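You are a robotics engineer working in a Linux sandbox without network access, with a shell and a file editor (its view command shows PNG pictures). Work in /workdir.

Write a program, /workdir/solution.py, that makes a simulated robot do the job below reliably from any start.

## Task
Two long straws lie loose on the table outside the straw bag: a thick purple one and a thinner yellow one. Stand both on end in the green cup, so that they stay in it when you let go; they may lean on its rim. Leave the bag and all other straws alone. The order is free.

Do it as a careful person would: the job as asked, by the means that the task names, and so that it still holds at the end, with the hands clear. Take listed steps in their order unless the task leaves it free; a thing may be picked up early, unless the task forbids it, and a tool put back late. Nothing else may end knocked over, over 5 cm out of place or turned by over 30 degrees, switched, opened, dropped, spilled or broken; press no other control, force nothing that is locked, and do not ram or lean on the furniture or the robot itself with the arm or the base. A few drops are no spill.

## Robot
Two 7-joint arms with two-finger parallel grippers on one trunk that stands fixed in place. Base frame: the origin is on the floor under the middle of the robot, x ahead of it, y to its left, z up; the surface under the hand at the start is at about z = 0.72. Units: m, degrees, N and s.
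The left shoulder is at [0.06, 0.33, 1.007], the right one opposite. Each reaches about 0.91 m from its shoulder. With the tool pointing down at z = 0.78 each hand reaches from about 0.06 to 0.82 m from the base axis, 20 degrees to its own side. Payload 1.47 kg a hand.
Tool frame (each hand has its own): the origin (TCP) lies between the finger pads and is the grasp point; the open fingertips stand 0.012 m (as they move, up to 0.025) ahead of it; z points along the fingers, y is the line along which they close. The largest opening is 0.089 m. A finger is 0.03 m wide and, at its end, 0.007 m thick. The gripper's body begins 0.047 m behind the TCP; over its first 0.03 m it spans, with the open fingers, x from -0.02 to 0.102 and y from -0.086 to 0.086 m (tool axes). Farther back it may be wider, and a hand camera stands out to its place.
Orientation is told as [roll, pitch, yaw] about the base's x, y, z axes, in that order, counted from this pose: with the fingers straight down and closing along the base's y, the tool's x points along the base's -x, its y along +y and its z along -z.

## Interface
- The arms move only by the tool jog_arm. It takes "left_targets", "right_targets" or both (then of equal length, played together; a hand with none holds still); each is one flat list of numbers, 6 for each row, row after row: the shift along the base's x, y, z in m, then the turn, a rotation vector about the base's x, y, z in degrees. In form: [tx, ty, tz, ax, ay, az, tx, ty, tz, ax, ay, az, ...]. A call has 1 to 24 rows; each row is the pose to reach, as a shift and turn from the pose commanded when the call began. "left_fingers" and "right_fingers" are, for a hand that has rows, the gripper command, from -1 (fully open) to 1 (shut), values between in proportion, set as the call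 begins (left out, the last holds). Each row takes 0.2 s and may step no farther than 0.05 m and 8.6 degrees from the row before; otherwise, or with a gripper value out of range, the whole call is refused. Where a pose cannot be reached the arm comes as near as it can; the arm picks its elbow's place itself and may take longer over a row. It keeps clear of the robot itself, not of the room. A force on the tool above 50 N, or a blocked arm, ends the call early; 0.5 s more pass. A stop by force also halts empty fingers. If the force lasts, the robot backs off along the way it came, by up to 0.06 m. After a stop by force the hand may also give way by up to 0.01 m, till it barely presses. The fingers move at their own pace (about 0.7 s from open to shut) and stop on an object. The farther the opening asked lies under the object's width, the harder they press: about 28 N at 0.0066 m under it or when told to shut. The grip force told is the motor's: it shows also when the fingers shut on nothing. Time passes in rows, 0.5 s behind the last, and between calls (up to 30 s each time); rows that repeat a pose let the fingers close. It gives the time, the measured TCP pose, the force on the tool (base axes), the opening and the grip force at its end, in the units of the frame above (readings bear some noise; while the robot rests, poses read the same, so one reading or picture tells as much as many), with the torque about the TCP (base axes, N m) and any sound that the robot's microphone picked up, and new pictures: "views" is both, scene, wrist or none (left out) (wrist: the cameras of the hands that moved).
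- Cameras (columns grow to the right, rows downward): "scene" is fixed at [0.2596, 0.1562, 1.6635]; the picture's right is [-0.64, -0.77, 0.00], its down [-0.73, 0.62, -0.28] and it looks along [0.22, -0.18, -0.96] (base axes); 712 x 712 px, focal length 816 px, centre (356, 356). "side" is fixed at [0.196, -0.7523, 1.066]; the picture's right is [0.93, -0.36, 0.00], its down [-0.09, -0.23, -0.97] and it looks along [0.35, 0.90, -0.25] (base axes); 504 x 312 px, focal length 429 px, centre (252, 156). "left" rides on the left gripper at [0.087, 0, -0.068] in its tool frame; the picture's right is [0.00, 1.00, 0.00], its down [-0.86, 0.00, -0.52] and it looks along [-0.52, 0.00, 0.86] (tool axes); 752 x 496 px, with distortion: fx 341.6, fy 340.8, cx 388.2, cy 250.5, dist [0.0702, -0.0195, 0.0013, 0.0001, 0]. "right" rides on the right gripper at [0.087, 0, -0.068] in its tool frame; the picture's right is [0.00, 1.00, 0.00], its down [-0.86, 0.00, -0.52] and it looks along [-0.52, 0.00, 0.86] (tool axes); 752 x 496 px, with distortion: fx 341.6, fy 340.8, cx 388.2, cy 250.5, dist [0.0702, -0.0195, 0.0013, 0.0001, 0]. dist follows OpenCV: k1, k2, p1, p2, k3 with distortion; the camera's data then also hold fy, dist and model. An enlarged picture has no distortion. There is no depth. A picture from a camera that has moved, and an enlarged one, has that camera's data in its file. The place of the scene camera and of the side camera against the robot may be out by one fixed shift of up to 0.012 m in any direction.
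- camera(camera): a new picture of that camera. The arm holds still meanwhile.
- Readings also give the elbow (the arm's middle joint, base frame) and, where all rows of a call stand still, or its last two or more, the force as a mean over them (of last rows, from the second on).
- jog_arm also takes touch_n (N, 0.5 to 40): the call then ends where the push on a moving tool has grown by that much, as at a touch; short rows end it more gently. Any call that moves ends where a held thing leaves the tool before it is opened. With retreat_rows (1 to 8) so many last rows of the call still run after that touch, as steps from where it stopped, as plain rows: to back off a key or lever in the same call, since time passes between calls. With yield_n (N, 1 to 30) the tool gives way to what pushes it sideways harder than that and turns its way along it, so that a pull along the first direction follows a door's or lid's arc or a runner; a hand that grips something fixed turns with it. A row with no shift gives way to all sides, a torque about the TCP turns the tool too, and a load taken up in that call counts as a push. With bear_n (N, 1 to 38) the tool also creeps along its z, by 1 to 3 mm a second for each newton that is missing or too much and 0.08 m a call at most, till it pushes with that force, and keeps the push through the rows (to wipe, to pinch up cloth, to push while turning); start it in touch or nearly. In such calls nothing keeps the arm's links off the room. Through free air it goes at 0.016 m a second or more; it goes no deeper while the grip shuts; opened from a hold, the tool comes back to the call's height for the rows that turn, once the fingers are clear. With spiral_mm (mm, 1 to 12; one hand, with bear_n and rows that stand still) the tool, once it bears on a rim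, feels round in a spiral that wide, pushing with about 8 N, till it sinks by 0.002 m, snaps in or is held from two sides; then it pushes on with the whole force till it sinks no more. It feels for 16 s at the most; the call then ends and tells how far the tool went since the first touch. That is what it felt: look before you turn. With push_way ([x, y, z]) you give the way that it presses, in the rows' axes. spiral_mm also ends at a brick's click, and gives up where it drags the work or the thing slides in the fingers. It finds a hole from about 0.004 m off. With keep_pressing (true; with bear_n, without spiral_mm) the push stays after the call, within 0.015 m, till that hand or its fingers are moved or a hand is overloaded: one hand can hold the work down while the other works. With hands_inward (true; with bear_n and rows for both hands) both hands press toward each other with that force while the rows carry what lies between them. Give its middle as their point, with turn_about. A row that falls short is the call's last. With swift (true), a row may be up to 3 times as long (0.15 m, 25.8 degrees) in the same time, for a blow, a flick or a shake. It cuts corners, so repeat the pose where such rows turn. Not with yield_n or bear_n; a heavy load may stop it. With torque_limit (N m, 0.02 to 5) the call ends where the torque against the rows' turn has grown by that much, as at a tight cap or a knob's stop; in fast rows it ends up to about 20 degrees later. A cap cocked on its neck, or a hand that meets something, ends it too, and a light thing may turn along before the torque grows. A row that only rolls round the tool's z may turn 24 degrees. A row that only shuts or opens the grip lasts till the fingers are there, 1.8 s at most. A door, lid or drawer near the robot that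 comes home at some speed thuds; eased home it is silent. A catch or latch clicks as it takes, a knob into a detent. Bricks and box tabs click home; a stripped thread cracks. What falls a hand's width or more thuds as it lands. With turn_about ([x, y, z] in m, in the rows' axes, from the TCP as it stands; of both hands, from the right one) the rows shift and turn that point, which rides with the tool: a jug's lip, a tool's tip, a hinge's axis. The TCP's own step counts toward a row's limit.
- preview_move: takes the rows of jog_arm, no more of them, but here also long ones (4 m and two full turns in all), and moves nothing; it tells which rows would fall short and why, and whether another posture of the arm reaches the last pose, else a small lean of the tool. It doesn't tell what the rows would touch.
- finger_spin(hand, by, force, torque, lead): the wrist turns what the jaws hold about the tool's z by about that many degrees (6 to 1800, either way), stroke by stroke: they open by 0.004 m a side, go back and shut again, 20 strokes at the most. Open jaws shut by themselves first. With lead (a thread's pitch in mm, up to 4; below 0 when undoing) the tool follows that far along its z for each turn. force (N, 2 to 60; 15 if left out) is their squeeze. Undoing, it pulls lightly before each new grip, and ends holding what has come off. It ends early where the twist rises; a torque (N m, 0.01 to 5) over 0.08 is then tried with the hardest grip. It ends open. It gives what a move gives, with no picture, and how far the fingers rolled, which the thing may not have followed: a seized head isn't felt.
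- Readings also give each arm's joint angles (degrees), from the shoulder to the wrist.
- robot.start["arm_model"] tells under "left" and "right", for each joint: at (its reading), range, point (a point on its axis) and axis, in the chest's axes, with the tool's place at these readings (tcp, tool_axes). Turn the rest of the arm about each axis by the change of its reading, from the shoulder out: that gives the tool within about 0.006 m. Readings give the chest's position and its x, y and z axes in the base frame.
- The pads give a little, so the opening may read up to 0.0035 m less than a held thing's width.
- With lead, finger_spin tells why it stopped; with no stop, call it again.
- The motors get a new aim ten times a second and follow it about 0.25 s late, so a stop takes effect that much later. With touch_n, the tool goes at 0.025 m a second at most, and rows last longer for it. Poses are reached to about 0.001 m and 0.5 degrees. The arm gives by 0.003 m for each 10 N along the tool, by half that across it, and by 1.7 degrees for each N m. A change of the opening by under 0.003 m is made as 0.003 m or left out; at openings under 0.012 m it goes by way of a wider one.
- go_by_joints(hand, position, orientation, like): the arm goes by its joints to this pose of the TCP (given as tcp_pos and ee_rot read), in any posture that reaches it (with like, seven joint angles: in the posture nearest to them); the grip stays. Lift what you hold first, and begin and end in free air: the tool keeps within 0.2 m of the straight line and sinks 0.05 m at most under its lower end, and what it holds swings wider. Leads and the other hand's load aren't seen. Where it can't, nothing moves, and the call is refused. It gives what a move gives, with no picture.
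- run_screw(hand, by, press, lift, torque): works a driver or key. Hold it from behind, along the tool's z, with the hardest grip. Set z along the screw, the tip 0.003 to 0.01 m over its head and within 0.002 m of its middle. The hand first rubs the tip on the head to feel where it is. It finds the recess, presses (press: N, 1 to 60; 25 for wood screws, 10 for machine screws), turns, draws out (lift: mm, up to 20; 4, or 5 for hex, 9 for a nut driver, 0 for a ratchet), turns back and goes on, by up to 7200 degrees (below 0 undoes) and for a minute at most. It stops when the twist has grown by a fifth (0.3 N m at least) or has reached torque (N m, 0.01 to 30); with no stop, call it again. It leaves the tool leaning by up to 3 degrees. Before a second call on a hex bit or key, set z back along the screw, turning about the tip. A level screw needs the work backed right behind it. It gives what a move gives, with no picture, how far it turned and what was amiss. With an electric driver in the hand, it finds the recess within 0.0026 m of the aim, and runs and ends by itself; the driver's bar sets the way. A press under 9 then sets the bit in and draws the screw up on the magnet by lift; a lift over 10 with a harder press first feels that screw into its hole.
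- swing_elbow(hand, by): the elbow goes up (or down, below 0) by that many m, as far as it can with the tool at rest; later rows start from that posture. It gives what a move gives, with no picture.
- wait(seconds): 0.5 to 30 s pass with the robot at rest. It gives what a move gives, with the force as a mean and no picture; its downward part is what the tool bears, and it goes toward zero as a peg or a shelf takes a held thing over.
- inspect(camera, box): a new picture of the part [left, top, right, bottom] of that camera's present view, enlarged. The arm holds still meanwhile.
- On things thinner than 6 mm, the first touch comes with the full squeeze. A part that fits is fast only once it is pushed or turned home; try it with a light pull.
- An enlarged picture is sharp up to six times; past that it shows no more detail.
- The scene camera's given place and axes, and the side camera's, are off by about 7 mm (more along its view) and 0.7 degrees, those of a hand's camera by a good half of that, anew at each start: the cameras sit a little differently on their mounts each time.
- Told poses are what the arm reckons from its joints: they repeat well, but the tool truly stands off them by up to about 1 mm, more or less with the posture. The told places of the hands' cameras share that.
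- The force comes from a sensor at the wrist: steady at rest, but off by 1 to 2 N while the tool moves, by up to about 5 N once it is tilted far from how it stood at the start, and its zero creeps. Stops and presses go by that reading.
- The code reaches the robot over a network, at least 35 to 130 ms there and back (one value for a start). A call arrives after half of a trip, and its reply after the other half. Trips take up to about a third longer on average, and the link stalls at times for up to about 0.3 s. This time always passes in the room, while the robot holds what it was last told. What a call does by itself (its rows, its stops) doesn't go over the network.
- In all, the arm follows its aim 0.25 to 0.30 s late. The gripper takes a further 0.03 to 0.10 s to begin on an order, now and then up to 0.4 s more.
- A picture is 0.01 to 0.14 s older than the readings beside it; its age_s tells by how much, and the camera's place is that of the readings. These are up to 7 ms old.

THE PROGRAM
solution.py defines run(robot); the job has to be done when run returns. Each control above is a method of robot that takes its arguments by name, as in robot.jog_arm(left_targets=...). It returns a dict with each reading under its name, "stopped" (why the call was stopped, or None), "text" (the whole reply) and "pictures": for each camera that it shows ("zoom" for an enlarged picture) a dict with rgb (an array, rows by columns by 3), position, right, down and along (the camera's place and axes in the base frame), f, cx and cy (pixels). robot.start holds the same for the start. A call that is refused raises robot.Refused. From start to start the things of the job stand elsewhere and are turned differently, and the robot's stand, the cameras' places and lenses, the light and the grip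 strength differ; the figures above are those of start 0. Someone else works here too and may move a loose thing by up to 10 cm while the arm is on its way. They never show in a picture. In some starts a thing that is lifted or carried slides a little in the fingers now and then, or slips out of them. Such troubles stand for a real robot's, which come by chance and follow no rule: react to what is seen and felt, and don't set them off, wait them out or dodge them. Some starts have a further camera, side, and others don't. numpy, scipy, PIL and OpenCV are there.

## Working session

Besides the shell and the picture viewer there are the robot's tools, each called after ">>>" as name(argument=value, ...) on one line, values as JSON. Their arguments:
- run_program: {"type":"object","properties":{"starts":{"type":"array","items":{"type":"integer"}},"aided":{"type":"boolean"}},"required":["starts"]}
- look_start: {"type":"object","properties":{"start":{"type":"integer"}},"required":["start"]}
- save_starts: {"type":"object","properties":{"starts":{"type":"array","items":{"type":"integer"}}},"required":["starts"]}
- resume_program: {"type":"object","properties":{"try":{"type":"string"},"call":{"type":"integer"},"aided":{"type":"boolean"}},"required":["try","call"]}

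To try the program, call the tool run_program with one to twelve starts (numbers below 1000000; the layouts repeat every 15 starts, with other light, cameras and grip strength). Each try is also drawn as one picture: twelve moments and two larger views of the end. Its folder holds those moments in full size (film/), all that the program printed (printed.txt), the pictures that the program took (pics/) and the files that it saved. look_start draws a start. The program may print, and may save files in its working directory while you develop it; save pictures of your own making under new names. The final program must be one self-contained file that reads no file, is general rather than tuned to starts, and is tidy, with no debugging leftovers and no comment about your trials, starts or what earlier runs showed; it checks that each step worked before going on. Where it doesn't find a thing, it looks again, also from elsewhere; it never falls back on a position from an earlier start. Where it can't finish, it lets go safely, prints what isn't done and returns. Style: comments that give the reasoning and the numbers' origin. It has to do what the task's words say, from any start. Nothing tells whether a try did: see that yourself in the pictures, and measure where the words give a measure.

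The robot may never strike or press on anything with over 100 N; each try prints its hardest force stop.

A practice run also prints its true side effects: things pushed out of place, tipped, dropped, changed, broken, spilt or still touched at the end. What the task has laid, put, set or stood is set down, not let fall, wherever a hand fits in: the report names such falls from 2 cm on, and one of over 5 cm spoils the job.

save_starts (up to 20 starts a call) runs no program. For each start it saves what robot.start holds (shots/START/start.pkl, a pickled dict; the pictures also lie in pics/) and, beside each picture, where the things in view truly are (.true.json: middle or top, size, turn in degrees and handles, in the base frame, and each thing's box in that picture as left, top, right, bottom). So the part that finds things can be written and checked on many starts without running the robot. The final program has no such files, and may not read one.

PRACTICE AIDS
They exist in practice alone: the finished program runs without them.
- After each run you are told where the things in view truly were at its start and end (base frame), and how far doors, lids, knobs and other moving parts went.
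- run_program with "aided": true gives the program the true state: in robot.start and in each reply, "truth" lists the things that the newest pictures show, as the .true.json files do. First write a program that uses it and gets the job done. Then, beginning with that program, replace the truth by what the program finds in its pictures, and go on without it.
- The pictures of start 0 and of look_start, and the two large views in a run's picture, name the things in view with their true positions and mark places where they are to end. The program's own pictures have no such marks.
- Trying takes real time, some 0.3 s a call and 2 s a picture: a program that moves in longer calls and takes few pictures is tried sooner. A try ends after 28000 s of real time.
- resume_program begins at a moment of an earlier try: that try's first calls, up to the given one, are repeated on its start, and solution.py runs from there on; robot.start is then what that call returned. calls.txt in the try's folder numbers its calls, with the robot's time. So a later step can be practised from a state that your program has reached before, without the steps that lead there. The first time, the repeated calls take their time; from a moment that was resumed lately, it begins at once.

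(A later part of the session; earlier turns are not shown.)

View /workdir/dev/m0.png

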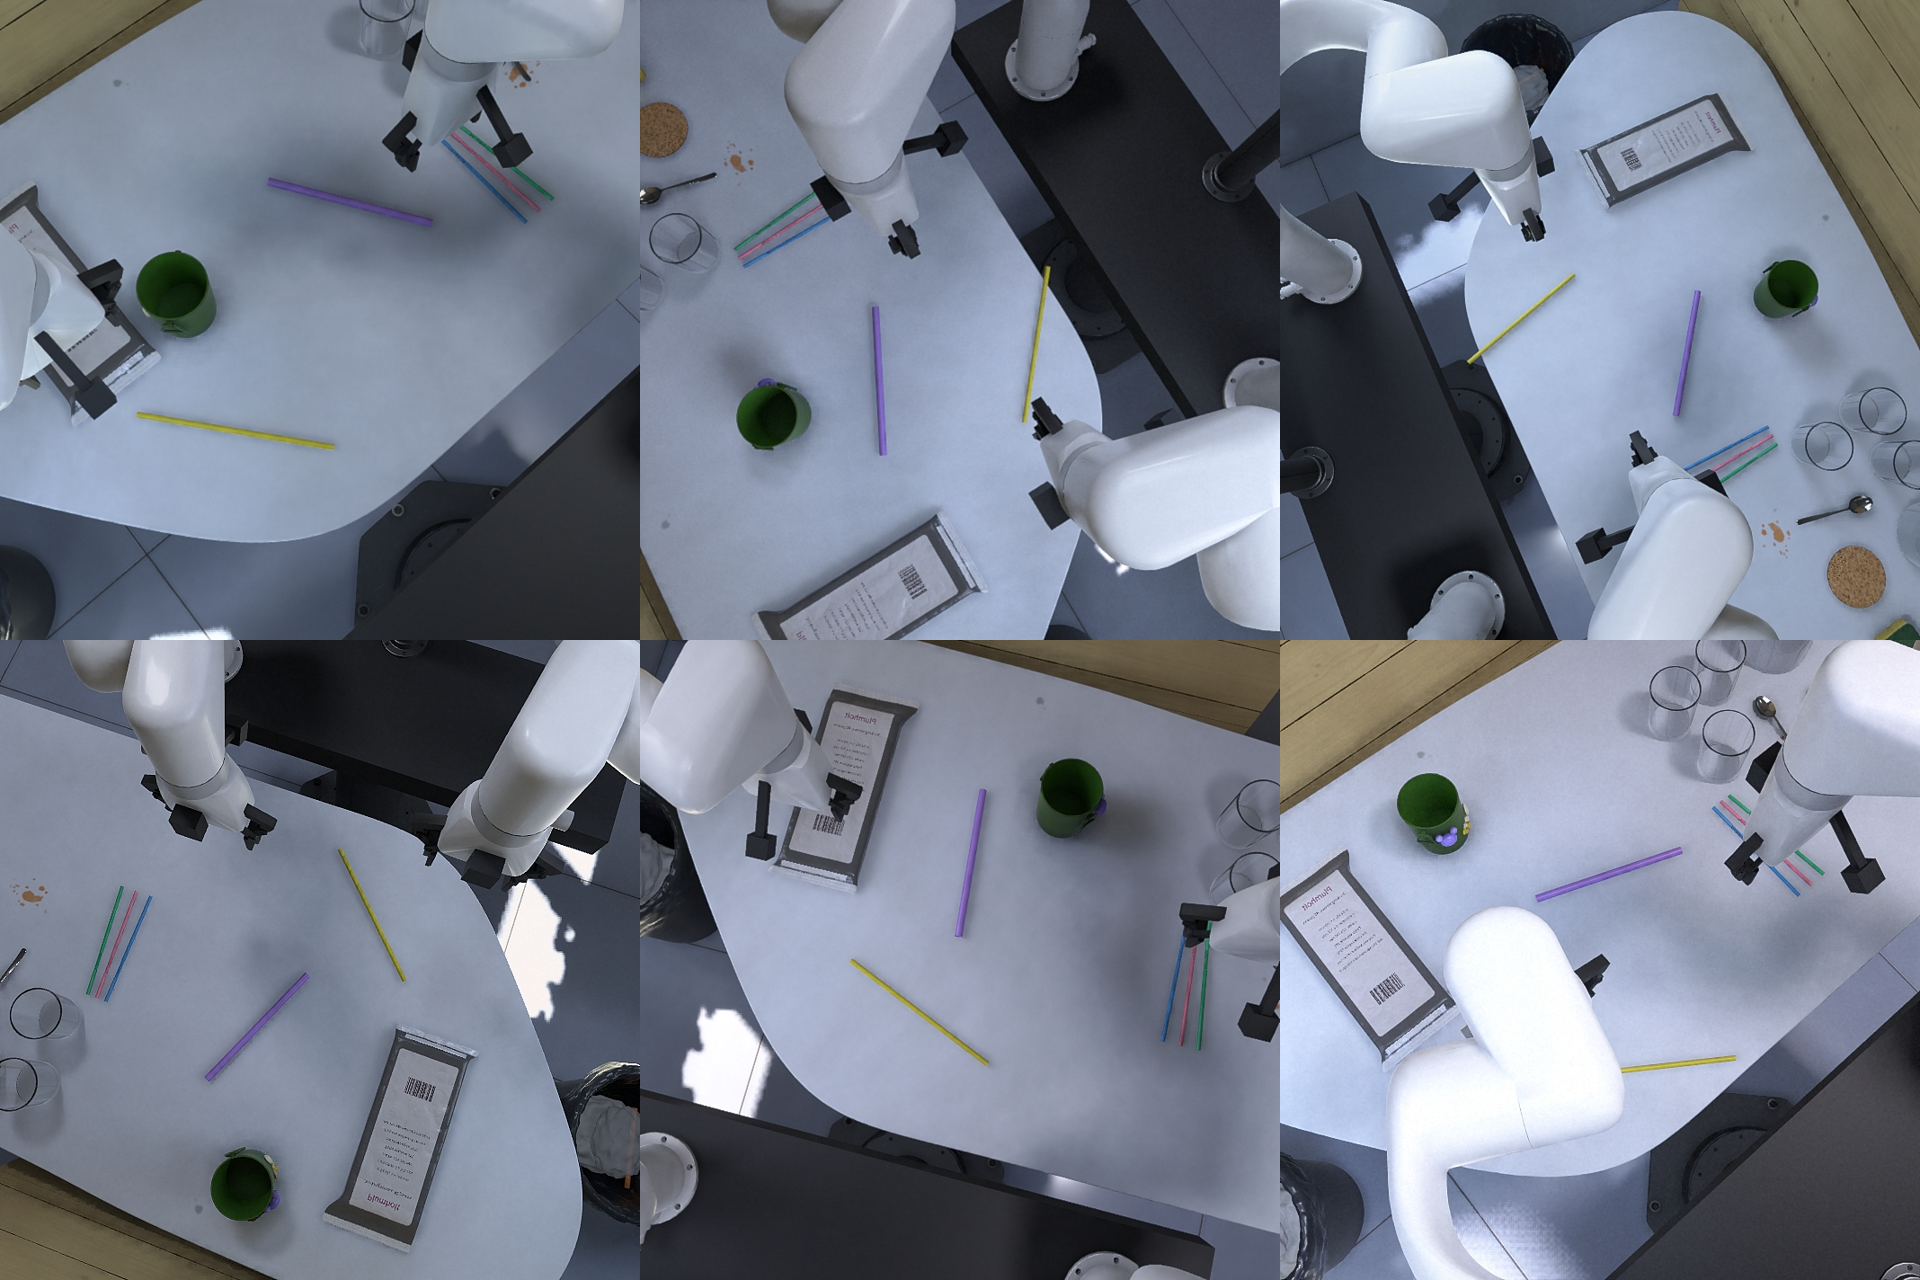

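View /workdir/dev/m1.png

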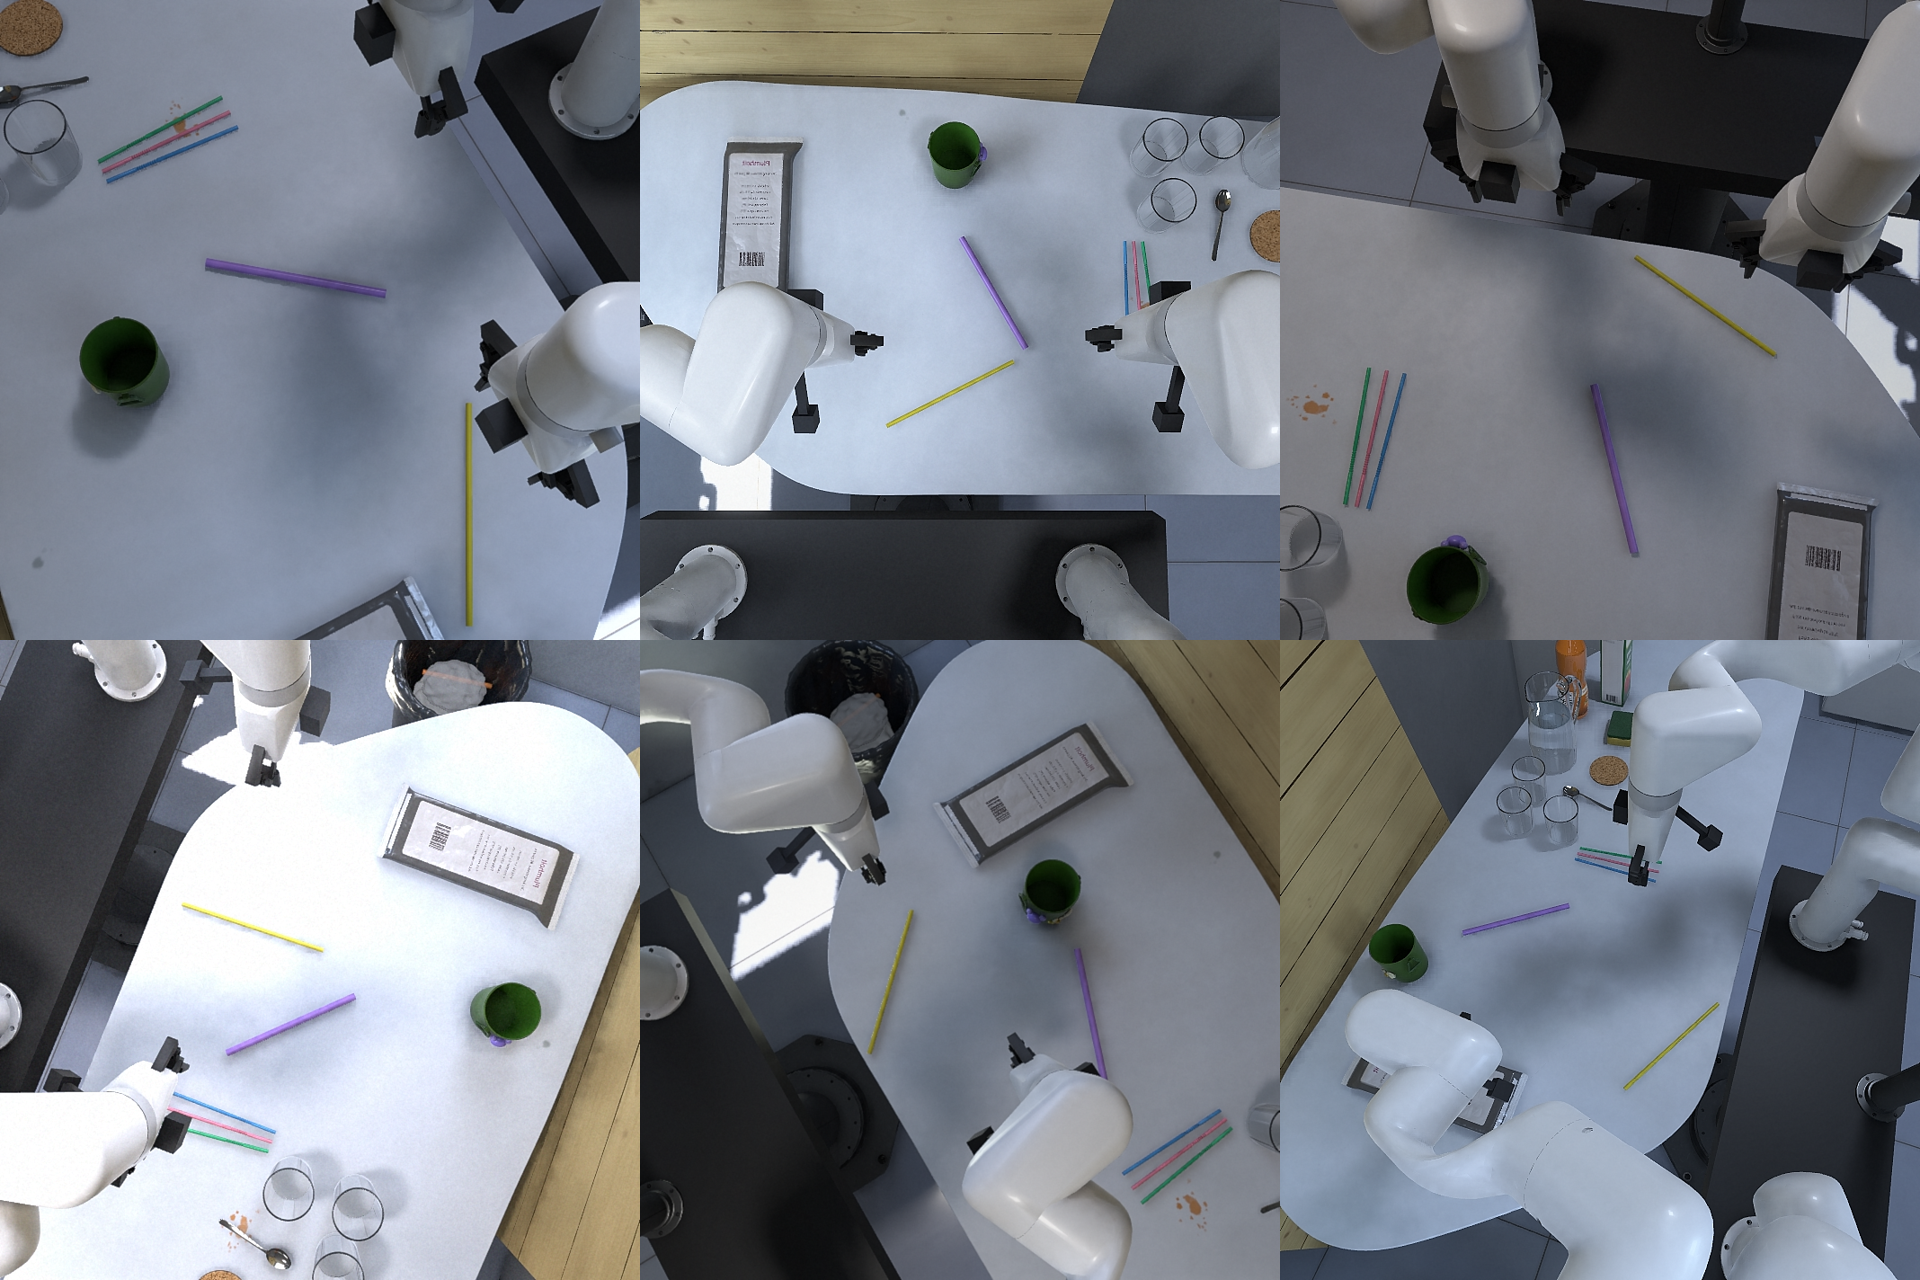

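View /workdir/dev/m2.png

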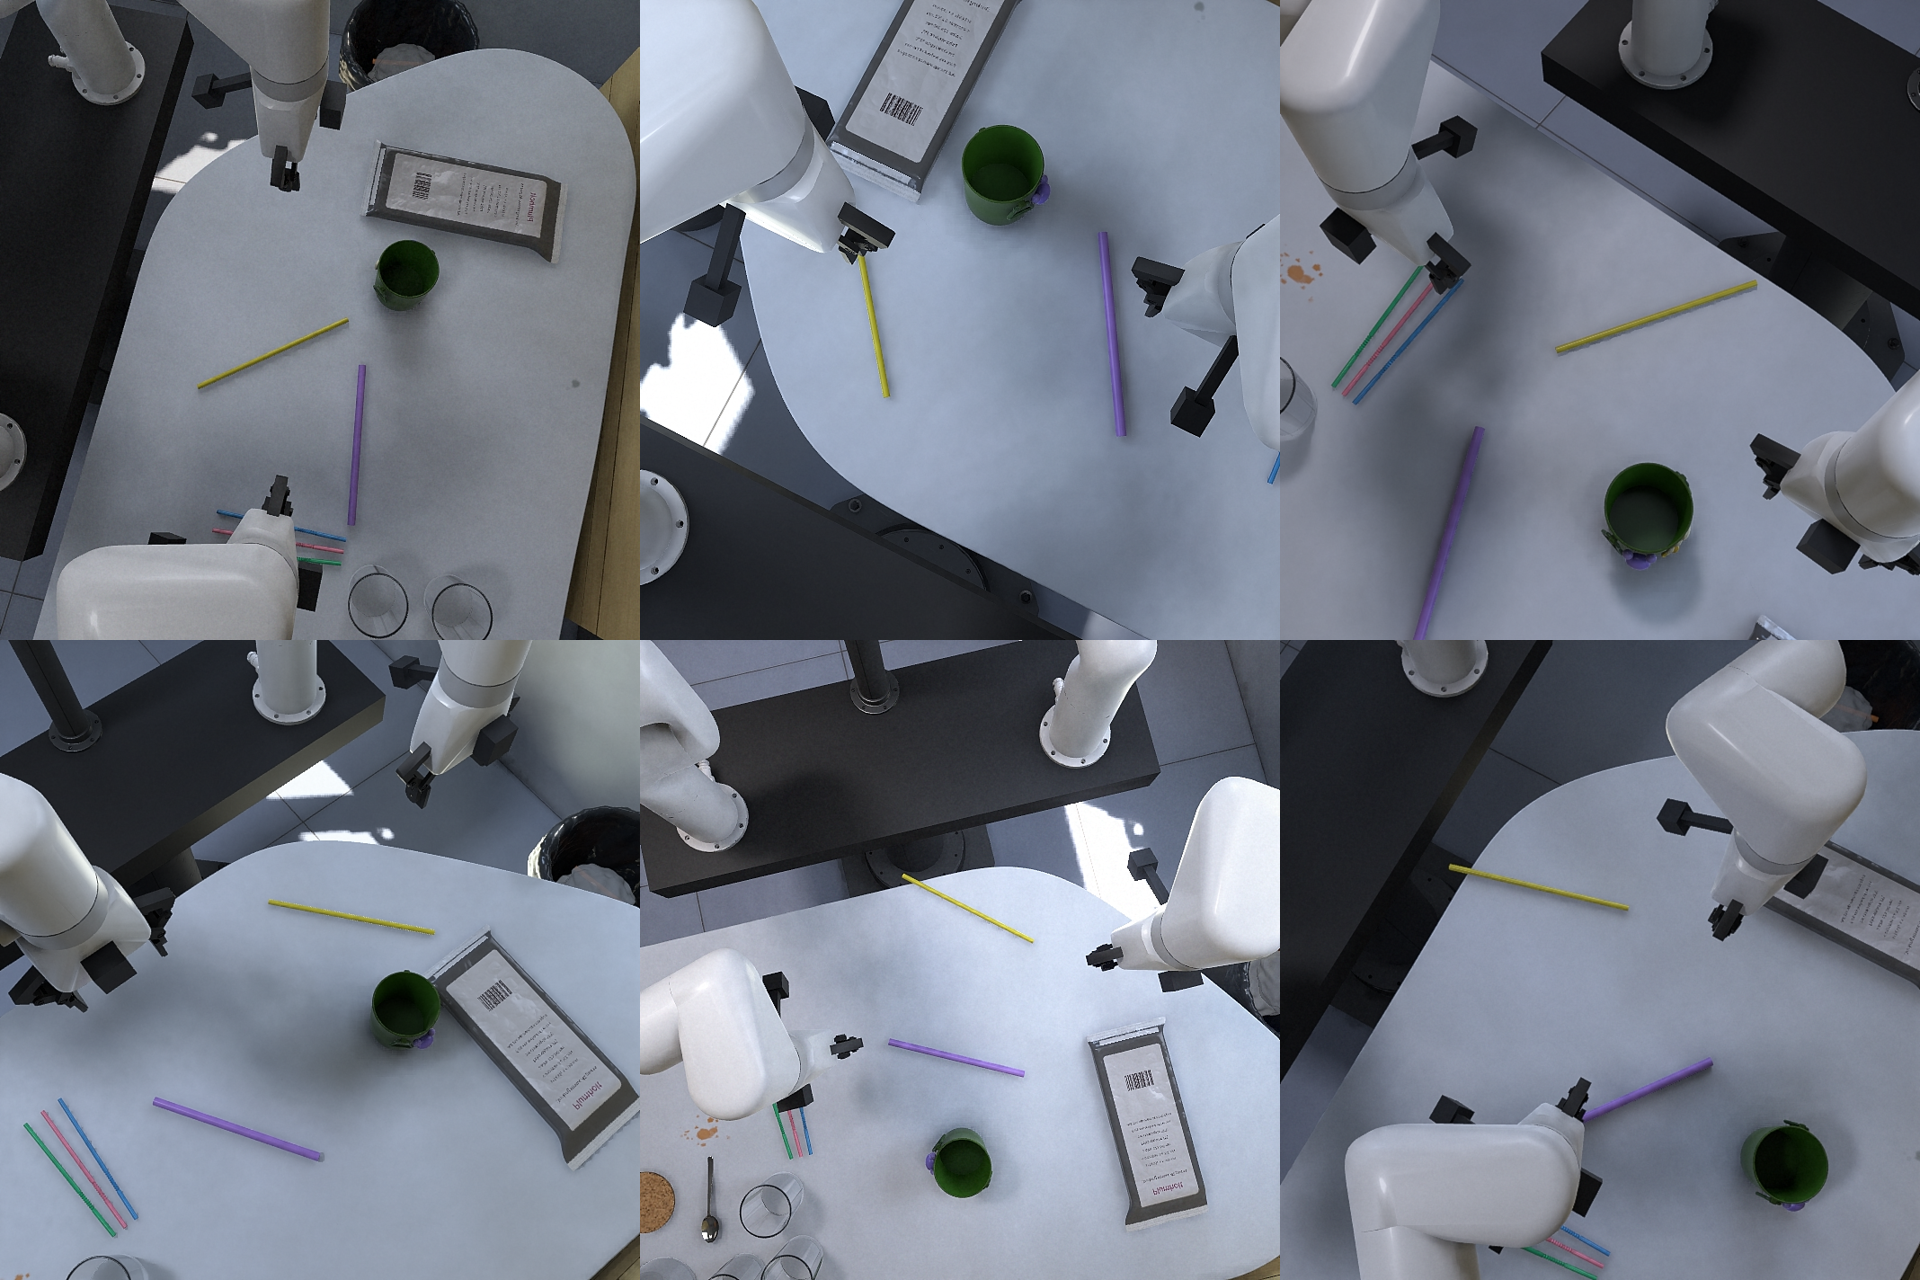

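```bash
cd /workdir; cat > dev/base.py <<'E'
import numpy as np, pickle
from scipy.spatial.transform import Rotation as Rot
R0=np.diag([-1.,1,-1])
def rot(rpy): return Rot.from_euler('xyz',rpy,degrees=True).as_matrix()@R0
def rpy(R): return Rot.from_matrix(R@R0).as_euler('xyz',degrees=True)
class Bot:
    def __init__(s,robot): s.r=robot; s.st=robot.start; s.log=[]
    def call(s,name,**k):
        o=getattr(s.r,name)(**k)
        if 'left_tcp_pos' in o: s.st=o
        s.log.append((name,k,o)); return o
    def pose(s,h): return np.array(s.st[h+'_tcp_pos']),rot(s.st[h+'_ee_rot'])
    def go(s,h,p=None,R=None,step=0.04,ang=7,fingers=None,**k):
        p0,Ra=s.pose(h)
        p=p0 if p is None else np.array(p,float); R=Ra if R is None else R
        rv=Rot.from_matrix(R@Ra.T).as_rotvec(degrees=True); d=p-p0
        n=int(max(1,np.ceil(np.linalg.norm(d)/step),np.ceil(np.linalg.norm(rv)/ang)))
        if n>24:
            s.go(h,p0+d/2,Rot.from_rotvec(rv/2,degrees=True).as_matrix()@Ra,step,ang,fingers)
            return s.go(h,p,R,step,ang,fingers,**k)
        rows=np.concatenate([np.r_[d,rv]*(i+1)/n for i in range(n)])
        a={h+'_targets':rows.tolist()}
        if fingers is not None: a[h+'_fingers']=fingers
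        o=s.call('jog_arm',**a,**k)
        q,Rq=s.pose(h)
        print(h,'t',o['t'],'pos',q,'err',np.round(q-p,4),round(Rot.from_matrix(R@Rq.T).magnitude()*57.3,1),'open',o[h+'_opening'],o[h+'_finger_force'],'F',o[h+'_ft_force'],'q',o[h+'_joint angles'],o['stopped'])
        return o
    def save(s,n='log.pkl'): pickle.dump(s.log,open(n,'wb'))
E
cat > dev/probe1.py <<'E'
def run(robot):
    b=Bot(robot)
    b.go('left',[0.4,0.45,1.05])
    b.go('right',[0.45,-0.1,0.80])
    for f in (-1,-0.3,0.2,0.5,0.8,1):
        b.go('right',[0.45,-0.1,0.76],fingers=f)
        b.go('right')
        o=b.go('right',[0.45,-0.1,0.72],step=0.004,touch_n=2)
        if f==1: print(o['text'])
    b.go('right',[0.45,-0.1,1.0],fingers=0.5)
    b.go('right',[0.45,0.05,1.0],rot([90,0,0]))
    b.call('camera',camera='scene')
    o=b.call('camera',camera='right'); print(o['text'], list(o))
    b.go('right',[0.45,0.05,1.0],rot([90,-90,0]))
    b.call('camera',camera='scene')
    o=b.call('preview_move',right_targets=[0.3,0,0,0,0,0,0.7,0,0,0,0,0]); print(o)
    o=b.call('inspect',camera='right',box=[200,100,500,400]); print(o['text'],{k:(v.shape if k=='rgb' else v) for k,v in o['pictures']['zoom'].items()})
    b.save()
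E
cat dev/base.py dev/probe1.py > solution.py
```

```text
(no output)
```

>>> run_program(starts=[0])

```text
start 0: the program ran to its end; ended at 35 s after 28 calls; force stops 0; side effects: none; picture: runs/002_start0/film.png
truly, at the start (base frame, m): smoothie straw middle [0.446, 0.154, 0.724], turned -140.0 degrees; green cup top [0.618, 0.101, 0.724], turned -89.0 degrees; wide straw middle [0.594, -0.171, 0.726], turned 34.0 degrees; near loop of the green cup middle [0.583, 0.133, 0.793], turned to 0.0 degrees (shut 0.0, open 160.0); short bendy straw middle [0.508, -0.34, 0.723], turned 0.0 degrees; short bendy straw middle [0.508, -0.362, 0.723], turned 3.0 degrees; green straw cup middle [0.626, 0.102, 0.772], turned -89.0 degrees; far loop of the green cup middle [0.653, 0.069, 0.793], turned to 0.0 degrees (shut 0.0, open 160.0); short bendy straw middle [0.508, -0.384, 0.723], turned 6.0 degrees; tumbler middle [0.658, -0.4, 0.766], turned -90.0 degrees; straw bag middle [0.754, 0.232, 0.731]; tumbler middle [0.768, -0.39, 0.766], turned -90.0 degrees; teaspoon middle [0.638, -0.52, 0.727], turned -10.0 degrees; tumbler middle [0.773, -0.49, 0.766], turned -90.0 degrees
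truly, at the end (base frame, m): smoothie straw middle [0.446, 0.154, 0.724], turned -140.0 degrees; green cup top [0.618, 0.101, 0.724], turned -89.0 degrees; wide straw middle [0.594, -0.171, 0.726], turned 34.0 degrees; near loop of the green cup middle [0.583, 0.133, 0.793], turned to 0.0 degrees (shut 0.0, open 160.0); far loop of the green cup middle [0.653, 0.069, 0.793], turned to 0.0 degrees (shut 0.0, open 160.0); green straw cup middle [0.626, 0.102, 0.772], turned -89.0 degrees; straw bag middle [0.754, 0.232, 0.731]
truly, parts that move: near loop of the green cup turns from 0 (shut) to 160 (open) degrees: 0 at the start, 0 to 0 on the way, 0 at the end; far loop of the green cup turns from 0 (shut) to 160 (open) degrees: 0 at the start, 0 to 0 on the way, 0 at the end
 46.2, -111.4] None
right t 27.0 pos [ 0.4505 -0.1003  0.7443] err [ 0.0005 -0.0003  0.0243] 0.0 open 0.0 22.1 F [0.6, 0.3, 0.8] q [148.4, -43.1, -118.6, 127.8, -57.9, 45.1, -109.9] stopped in row 6 (right hand): the force on the tool changed by as much as was asked; the commanded pose now lies on the row's line, as far along as the tool got
t: 27.0
left_tcp_pos: [0.4009, 0.4497, 1.0501]
left_ee_rot: [-0.1, -0.1, 0.0]
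left_ft_force: [0.0, 0.2, 0.0]
left_moment: [-0.03, -0.01, 0.0]
left_opening: 0.0888
left_finger_force: 0.0
left_joint angles: [64.9, -56.3, -53.2, 122.0, -42.1, 97.3, -158.2]
left_elbow: [0.002, 0.553, 1.1959]
right_tcp_pos: [0.4505, -0.1003, 0.7443]
right_ee_rot: [0.0, 0.0, 0.0]
right_ft_force: [0.6, 0.3, 0.8]
right_moment: [-0.06, 0.09, 0.0]
right_opening: 0.0
right_finger_force: 22.1
right_joint angles: [148.4, -43.1, -118.6, 127.8, -57.9, 45.1, -109.9]
right_elbow: [0.2701, -0.405, 1.204]
right joints allow a turn about the tool's z of: [300.0, -70.0]
chest position: [0.0, -0.0001, 1.0069]
chest axes: [[1.0, 0.0, 0.0], [0.0, 1.0, 0.0], [0.0, 0.0, 1.0]]
stopped in row 6 (right hand): the force on the tool changed by as much as was asked; the commanded pose now lies on the row's line, as far along as the tool got
right t 29.0 pos [ 0.4494 -0.0996  0.9994] err [-0.0006  0.0004 -0.0006] 0.1 open 0.0221 0.0 F [0.3, -0.3, -0.3] q [120.3, -31.6, -75.5, 114.8, -31.4, 76.1, -124.5] None
right t 32.1 pos [0.451  0.0501 1.0003] err [0.001  0.0001 0.0003] 0.3 open 0.0221 0.2 F [0.3, 0.7, -0.3] q [126.7, -98.4, -94.9, 137.5, -38.4, 6.4, -150.8] None
taken ['stopped', 'text', 'taken', 'pictures']
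right t 34.6 pos [0.4489 0.0504 1.001 ] err [-0.0011  0.0004  0.001 ] 41.8 open 0.0221 0.0 F [0.1, 0.5, 0.3] q [126.4, -115.7, -92.9, 133.3, -72.6, 19.7, -175.0] None
{'stopped': None, 'text': 'right hand would fall short: row 1, 2 (row 1: joint 2, 7 at its end (1 is at the shoulder); short by 0.289 m and 1.0 degrees; no clear posture reaches the last pose from here)', 'right hand would fall short': 'row 1, 2 (row 1: joint 2, 7 at its end (1 is at the shoulder); short by 0.289 m and 1.0 degrees; no clear posture reaches the last pose from here)', 'pictures': {}}
1.67 times; it has an f, cx and cy of its own {'position': array([ 0.3907, -0.0169,  0.9368]), 'right': array([-0.7452,  0.0075,  0.6669]), 'down': array([ 0.5683, -0.5161,  0.6408]), 'along': array([0.3491, 0.8565, 0.3802]), 'f': 572.1, 'cx': 437.6, 'cy': 249.7, 'age_s': 0.015, 'rgb': (497, 752, 3)}
```

```bash
cd /workdir; ls runs/002_start0 runs/002_start0/pics; grep -E '^(right|left) t' runs/002_start0/printed.txt | cut -c1-150; cat runs/002_start0/calls.txt | cut -c1-150 | head -5
```

```text
runs/002_start0:
calls.txt
film
film.png
log.pkl
pics
printed.txt
solution.py

runs/002_start0/pics:
000_left.json
000_left.png
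000_right.json
000_right.png
000_scene.json
000_scene.png
000_side.json
000_side.png
028_scene.json
028_scene.png
029_right.json
029_right.png
031_scene.json
031_scene.png
033_zoom.json
033_zoom.png
left t 3.0 pos [0.401  0.4498 1.0501] err [ 0.001  -0.0002  0.0001] 0.1 open 0.0888 0.0 F [0.0, 0.0, 0.1] q [65.0, -56.3, -53.2, 122.0, -42.2, 97.3, -
right t 5.0 pos [ 0.4498 -0.0993  0.7991] err [-0.0002  0.0007 -0.0009] 0.1 open 0.0888 0.1 F [0.6, 0.3, 0.0] q [142.5, -35.7, -110.1, 128.8, -47.2, 4
right t 5.7 pos [ 0.4497 -0.1004  0.761 ] err [-0.0003 -0.0004  0.001 ] 0.0 open 0.0888 0.1 F [0.1, 0.1, 0.0] q [148.3, -38.6, -118.0, 128.7, -52.3, 4
right t 6.5 pos [ 0.4501 -0.1008  0.7609] err [ 0.0004 -0.0004 -0.0001] 0.1 open 0.0888 0.1 F [0.2, 0.1, 0.4] q [148.2, -38.6, -118.0, 128.7, -52.4, 4
right t 9.1 pos [ 0.4498 -0.1001  0.7321] err [-0.0002 -0.0001  0.0121] 0.1 open 0.0888 0.1 F [0.5, -0.2, 0.5] q [151.8, -42.2, -122.8, 127.8, -57.4, 
right t 10.4 pos [ 0.4506 -0.0994  0.7597] err [ 0.0006  0.0006 -0.0003] 0.0 open 0.058 0.1 F [0.1, 0.1, -0.2] q [148.1, -39.6, -117.7, 128.3, -53.4, 
right t 11.2 pos [ 0.4506 -0.0994  0.7597] err [0. 0. 0.] 0.0 open 0.058 0.0 F [0.0, 0.2, -0.2] q [148.1, -39.7, -117.7, 128.3, -53.4, 44.7, -112.4] N
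right t 13.1 pos [ 0.45   -0.0999  0.7415] err [0.     0.0001 0.0215] 0.0 open 0.058 0.2 F [-0.1, -0.4, 1.2] q [150.1, -41.8, -120.6, 128.0, -56.6, 43
right t 14.4 pos [ 0.4501 -0.1001  0.7596] err [ 0.0001 -0.0001 -0.0004] 0.0 open 0.0359 0.1 F [-0.3, -0.2, -0.3] q [147.6, -40.1, -117.1, 128.4, -54.
right t 15.2 pos [ 0.4501 -0.1001  0.7596] err [0. 0. 0.] 0.0 open 0.0359 0.0 F [-0.2, -0.1, -0.3] q [147.6, -40.1, -117.1, 128.4, -54.0, 45.1, -112.1
right t 16.9 pos [ 0.4496 -0.1001  0.7445] err [-0.0004 -0.0001  0.0245] 0.0 open 0.0359 0.2 F [0.5, -0.3, 0.5] q [149.3, -41.8, -119.6, 128.1, -56.6,
right t 17.7 pos [ 0.4505 -0.1005  0.7596] err [ 0.0005 -0.0005 -0.0004] 0.1 open 0.0221 0.1 F [0.2, -0.3, 0.1] q [147.2, -40.5, -116.8, 128.3, -54.4,
right t 18.5 pos [ 0.4504 -0.1002  0.7601] err [-0.0001  0.0003  0.0005] 0.1 open 0.0221 0.0 F [0.7, 0.0, 0.1] q [147.2, -40.5, -116.7, 128.3, -54.4, 
right t 20.3 pos [ 0.4506 -0.0996  0.7453] err [0.0006 0.0004 0.0253] 0.0 open 0.0221 0.0 F [0.1, 0.2, 0.7] q [149.1, -42.3, -119.2, 127.8, -56.9, 44.
right t 21.1 pos [ 0.4497 -0.1007  0.7594] err [-0.0003 -0.0007 -0.0006] 0.1 open 0.008 0.1 F [0.3, 0.4, 0.4] q [146.9, -40.8, -116.4, 128.4, -54.9, 4
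right t 21.9 pos [ 0.4496 -0.1003  0.7595] err [-0.0001  0.0004  0.0001] 0.1 open 0.008 0.1 F [0.3, 0.1, 0.2] q [146.9, -40.8, -116.4, 128.4, -54.9, 4
right t 23.6 pos [ 0.4497 -0.1     0.745 ] err [-0.0003  0.      0.025 ] 0.0 open 0.008 0.0 F [0.6, -0.1, 0.5] q [148.7, -42.6, -118.8, 128.0, -57.4, 
right t 24.4 pos [ 0.4502 -0.101   0.7598] err [ 0.0002 -0.001  -0.0002] 0.1 open 0.0 22.3 F [0.3, 0.3, -0.2] q [146.5, -41.3, -116.0, 128.3, -55.3, 4
right t 25.2 pos [ 0.4503 -0.1005  0.7599] err [0.0001 0.0005 0.0001] 0.1 open 0.0 22.0 F [0.3, 0.3, -0.3] q [146.6, -41.3, -116.0, 128.2, -55.3, 46.2
right t 27.0 pos [ 0.4505 -0.1003  0.7443] err [ 0.0005 -0.0003  0.0243] 0.0 open 0.0 22.1 F [0.6, 0.3, 0.8] q [148.4, -43.1, -118.6, 127.8, -57.9, 45
right t 29.0 pos [ 0.4494 -0.0996  0.9994] err [-0.0006  0.0004 -0.0006] 0.1 open 0.0221 0.0 F [0.3, -0.3, -0.3] q [120.3, -31.6, -75.5, 114.8, -31.4,
right t 32.1 pos [0.451  0.0501 1.0003] err [0.001  0.0001 0.0003] 0.3 open 0.0221 0.2 F [0.3, 0.7, -0.3] q [126.7, -98.4, -94.9, 137.5, -38.4, 6.4, -
right t 34.6 pos [0.4489 0.0504 1.001 ] err [-0.0011  0.0004  0.001 ] 41.8 open 0.0221 0.0 F [0.1, 0.5, 0.3] q [126.4, -115.7, -92.9, 133.3, -72.6, 19
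1 3.0 s jog_arm
2 5.0 s jog_arm
3 5.7 s jog_arm
4 6.5 s jog_arm
5 9.1 s jog_arm
```

View /workdir/runs/002_start0/film.png

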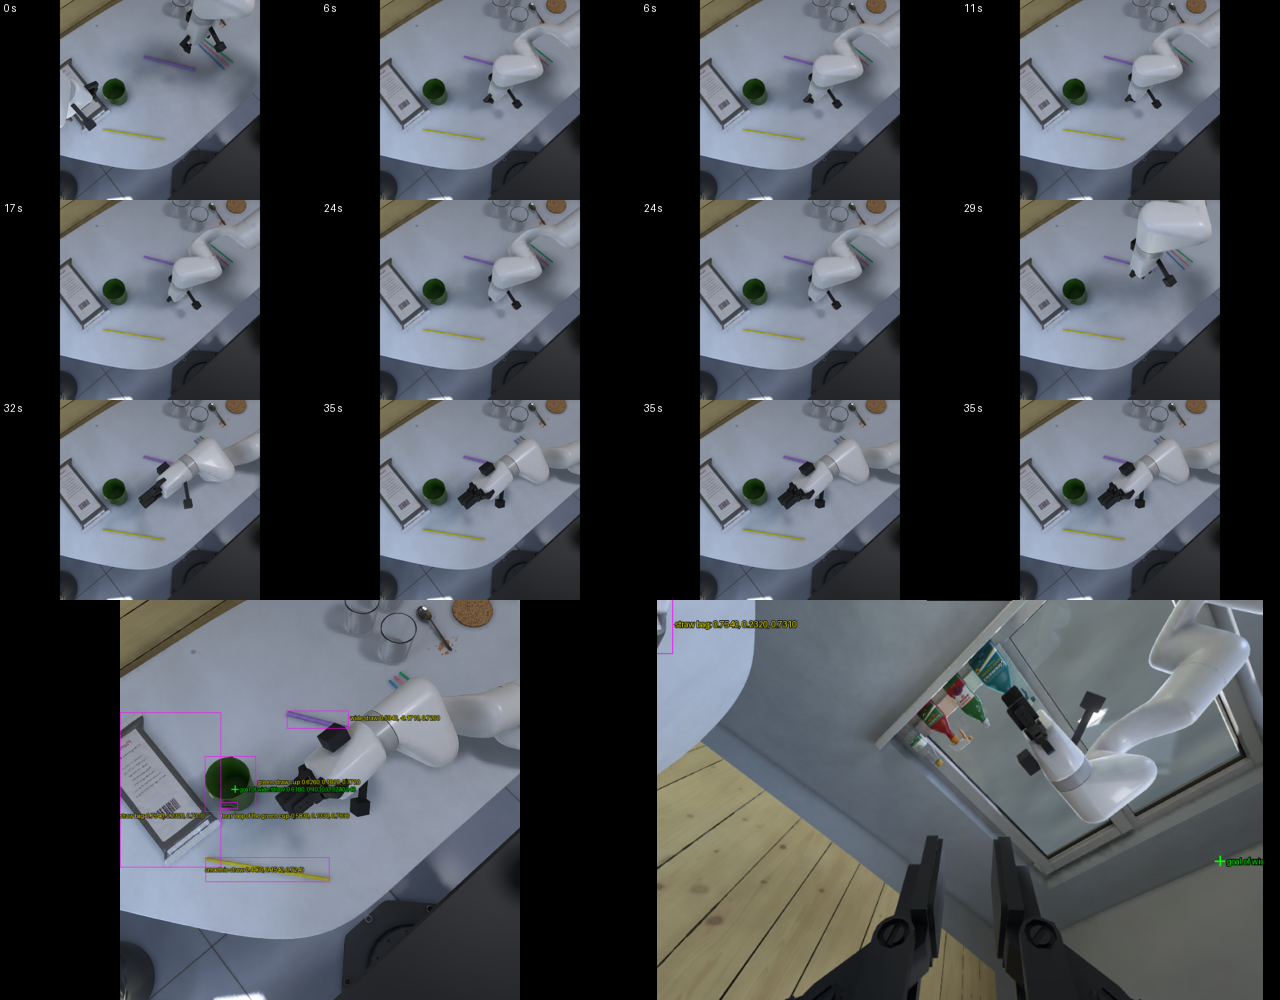

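```bash
cd /workdir; cat > dev/prof.py <<'E'
import sys; sys.path.insert(0,'dev')
from base import *
import cv2
L=pickle.load(open('runs/002_start0/log.pkl','rb'))
st=None
for n,k,o in L:
    if 'left_tcp_pos' in o: st=o
    if n=='camera' and k['camera']=='scene': break
c=o['pictures']['scene']; p=np.array(st['right_tcp_pos']); R=rot(st['right_ee_rot'])
s=2500
zz,xx=np.meshgrid(np.arange(-0.36,0.06,1/s),np.arange(-0.14,0.16,1/s))
P=p+xx[...,None]*R[:,0]+zz[...,None]*R[:,2]-c['position']
u=c['cx']+c['f']*(P@c['right'])/(P@c['along']); v=c['cy']+c['f']*(P@c['down'])/(P@c['along'])
im=cv2.remap(c['rgb'],u.astype('f4'),v.astype('f4'),cv2.INTER_CUBIC)
im=(255*(im/255.)**0.6).astype('u1')
for z in np.arange(-0.35,0.06,0.05):
    x=int((z+0.36)*s); cv2.line(im,(x,0),(x,999),(255,0,0),1); cv2.putText(im,f'{z:.2f}',(x,12),0,0.45,(255,255,0))
for z in np.arange(-0.1,0.16,0.05):
    x=int((z+0.14)*s); cv2.line(im,(0,x),(1999,x),(255,0,0),1); cv2.putText(im,f'{z:.2f}',(0,x),0,0.45,(255,255,0))
cv2.imwrite('dev/o.png',im[...,::-1])
E
python3 dev/prof.py
```

```text
(no output)
```

View /workdir/dev/o.png

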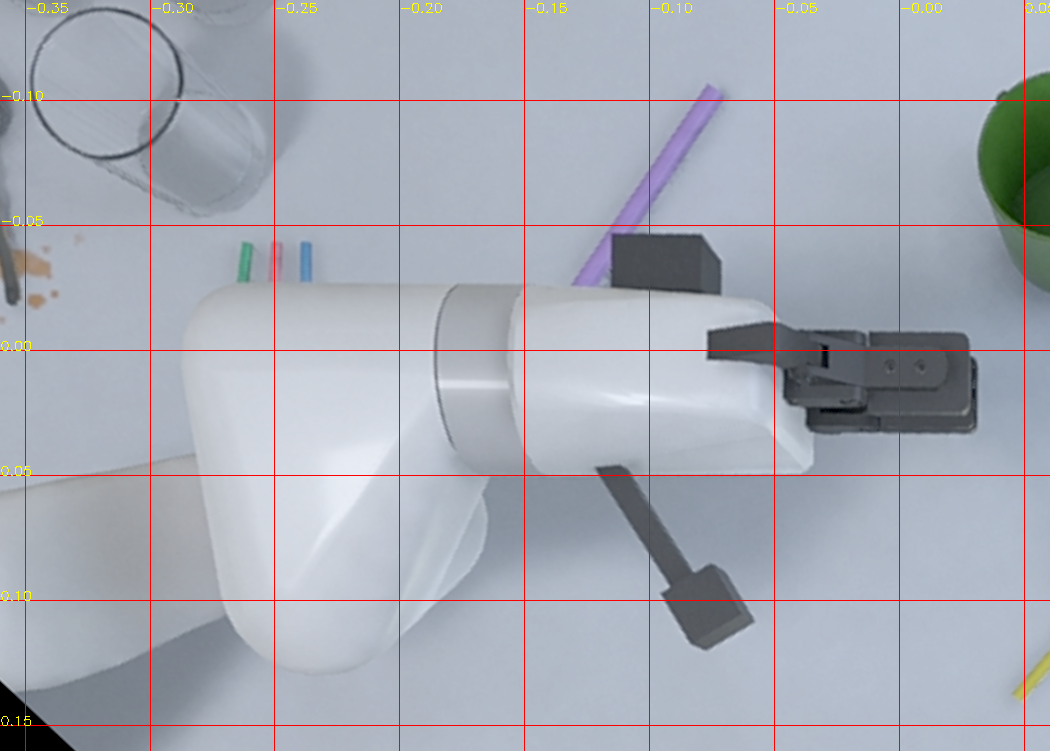

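```bash
cd /workdir; cat >> dev/base.py <<'E'
Z=np.array([0,0,1.])
def hv(a): return np.array([np.cos(np.radians(a)),np.sin(np.radians(a)),0])
def frame(psi,th):
    h=hv(psi); t=np.radians(th)
    z=np.sin(t)*h-np.cos(t)*Z; x=np.cos(t)*h+np.sin(t)*Z
    return np.column_stack([x,np.cross(z,x),z])
def cmd(w): return float(np.clip(1-2*(w+0.0005)/0.0905,-1,1))
def tru(o,name):
    T=o.get('truth') or []
    if isinstance(T,dict): T=T.get('things',T)
    for t in T:
        if t['name']==name: return t
E
cat > dev/probe2.py <<'E'
def run(robot):
    b=Bot(robot)
    print(type(robot.start['truth']))
    cup=np.array(tru(robot.start,'green cup')['top'])
    b.go('left',[0.4,0.45,1.05])
    for name,h,L,D,al,side in (('wide straw','right',0.24,0.012,10,-1),('smoothie straw','left',0.26,0.008,10,1)):
        t=tru(robot.start,name); c=np.array(t['centre'])
        sh=np.array([0.06,0.33 if h=='left' else -0.33,1.007])
        psi=t['yaw']
        if hv(psi)@(c-sh)<0: psi+=180
        g=0.19
        G=c+hv(psi)*(g-L/2)
        R=frame(psi,-al)
        dep=0.025*np.cos(np.radians(al))+0.015*np.sin(np.radians(al))
        p=G-0.021*R[:,2]; p[2]=0.72+dep
        b.go(h,p+[0,0,0.15],frame(180+(-70 if h=='right' else 70),0))
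        b.go(h,p+[0,0,0.15],R,fingers=cmd(0.035))
        b.call('camera',camera=h)
        b.go(h,p+[0,0,0.008],R)
        b.call('camera',camera=h)
        b.go(h,p+[0,0,-0.004],R,step=0.002,touch_n=2)
        q,_=b.pose(h)
        b.go(h,q+[0,0,0.001],R)
        b.go(h,fingers=cmd(D-0.002)); b.go(h)
        q,Rq=b.pose(h)
        foot=Rq.T@(c-hv(psi)*L/2-q)
        b.go(h,q+[0,0,0.1],R)
        o=b.call('camera',camera=h); print(tru(o,name))
        v=cup-sh; hd=np.degrees(np.arctan2(v[1],v[0]))
        b.go(h,[q[0],q[1],1.05],frame(hd,0))
        lean=10
        R=frame(hd,90-al-lean)
        F=cup+0.012*hv(hd)*0+[0,0,0.003]
        up=np.cos(np.radians(lean))*Z+np.sin(np.radians(lean))*hv(hd)
        b.go(h,F+up*0.14-R@foot-0.1*hv(hd),R)
        b.go(h,F+up*0.14-R@foot,R)
        o=b.call('camera',camera=h); print(tru(o,name))
        o=b.call('camera',camera='scene'); print(tru(o,name))
        b.go(h,F-R@foot,R,step=0.02)
        R=frame(hd,90-al-18)
        b.go(h,F-R@foot,R,step=0.01)
        o=b.call('camera',camera=h); print(tru(o,name))
        o=b.call('camera',camera='side'); print(tru(o,name))
        b.go(h,fingers=cmd(0.03)); o=b.go(h); print(o['text'][-200:])
        q,_=b.pose(h)
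        b.go(h,q-0.12*R[:,2],R)
        o=b.call('camera',camera=h); print(tru(o,name))
        b.go(h,[0.5,0.4*side,1.1],frame(0,20))
        o=b.call('camera',camera='scene'); print(tru(o,name))
    b.save()
E
cat dev/base.py dev/probe2.py > solution.py
```

```text
(no output)
```

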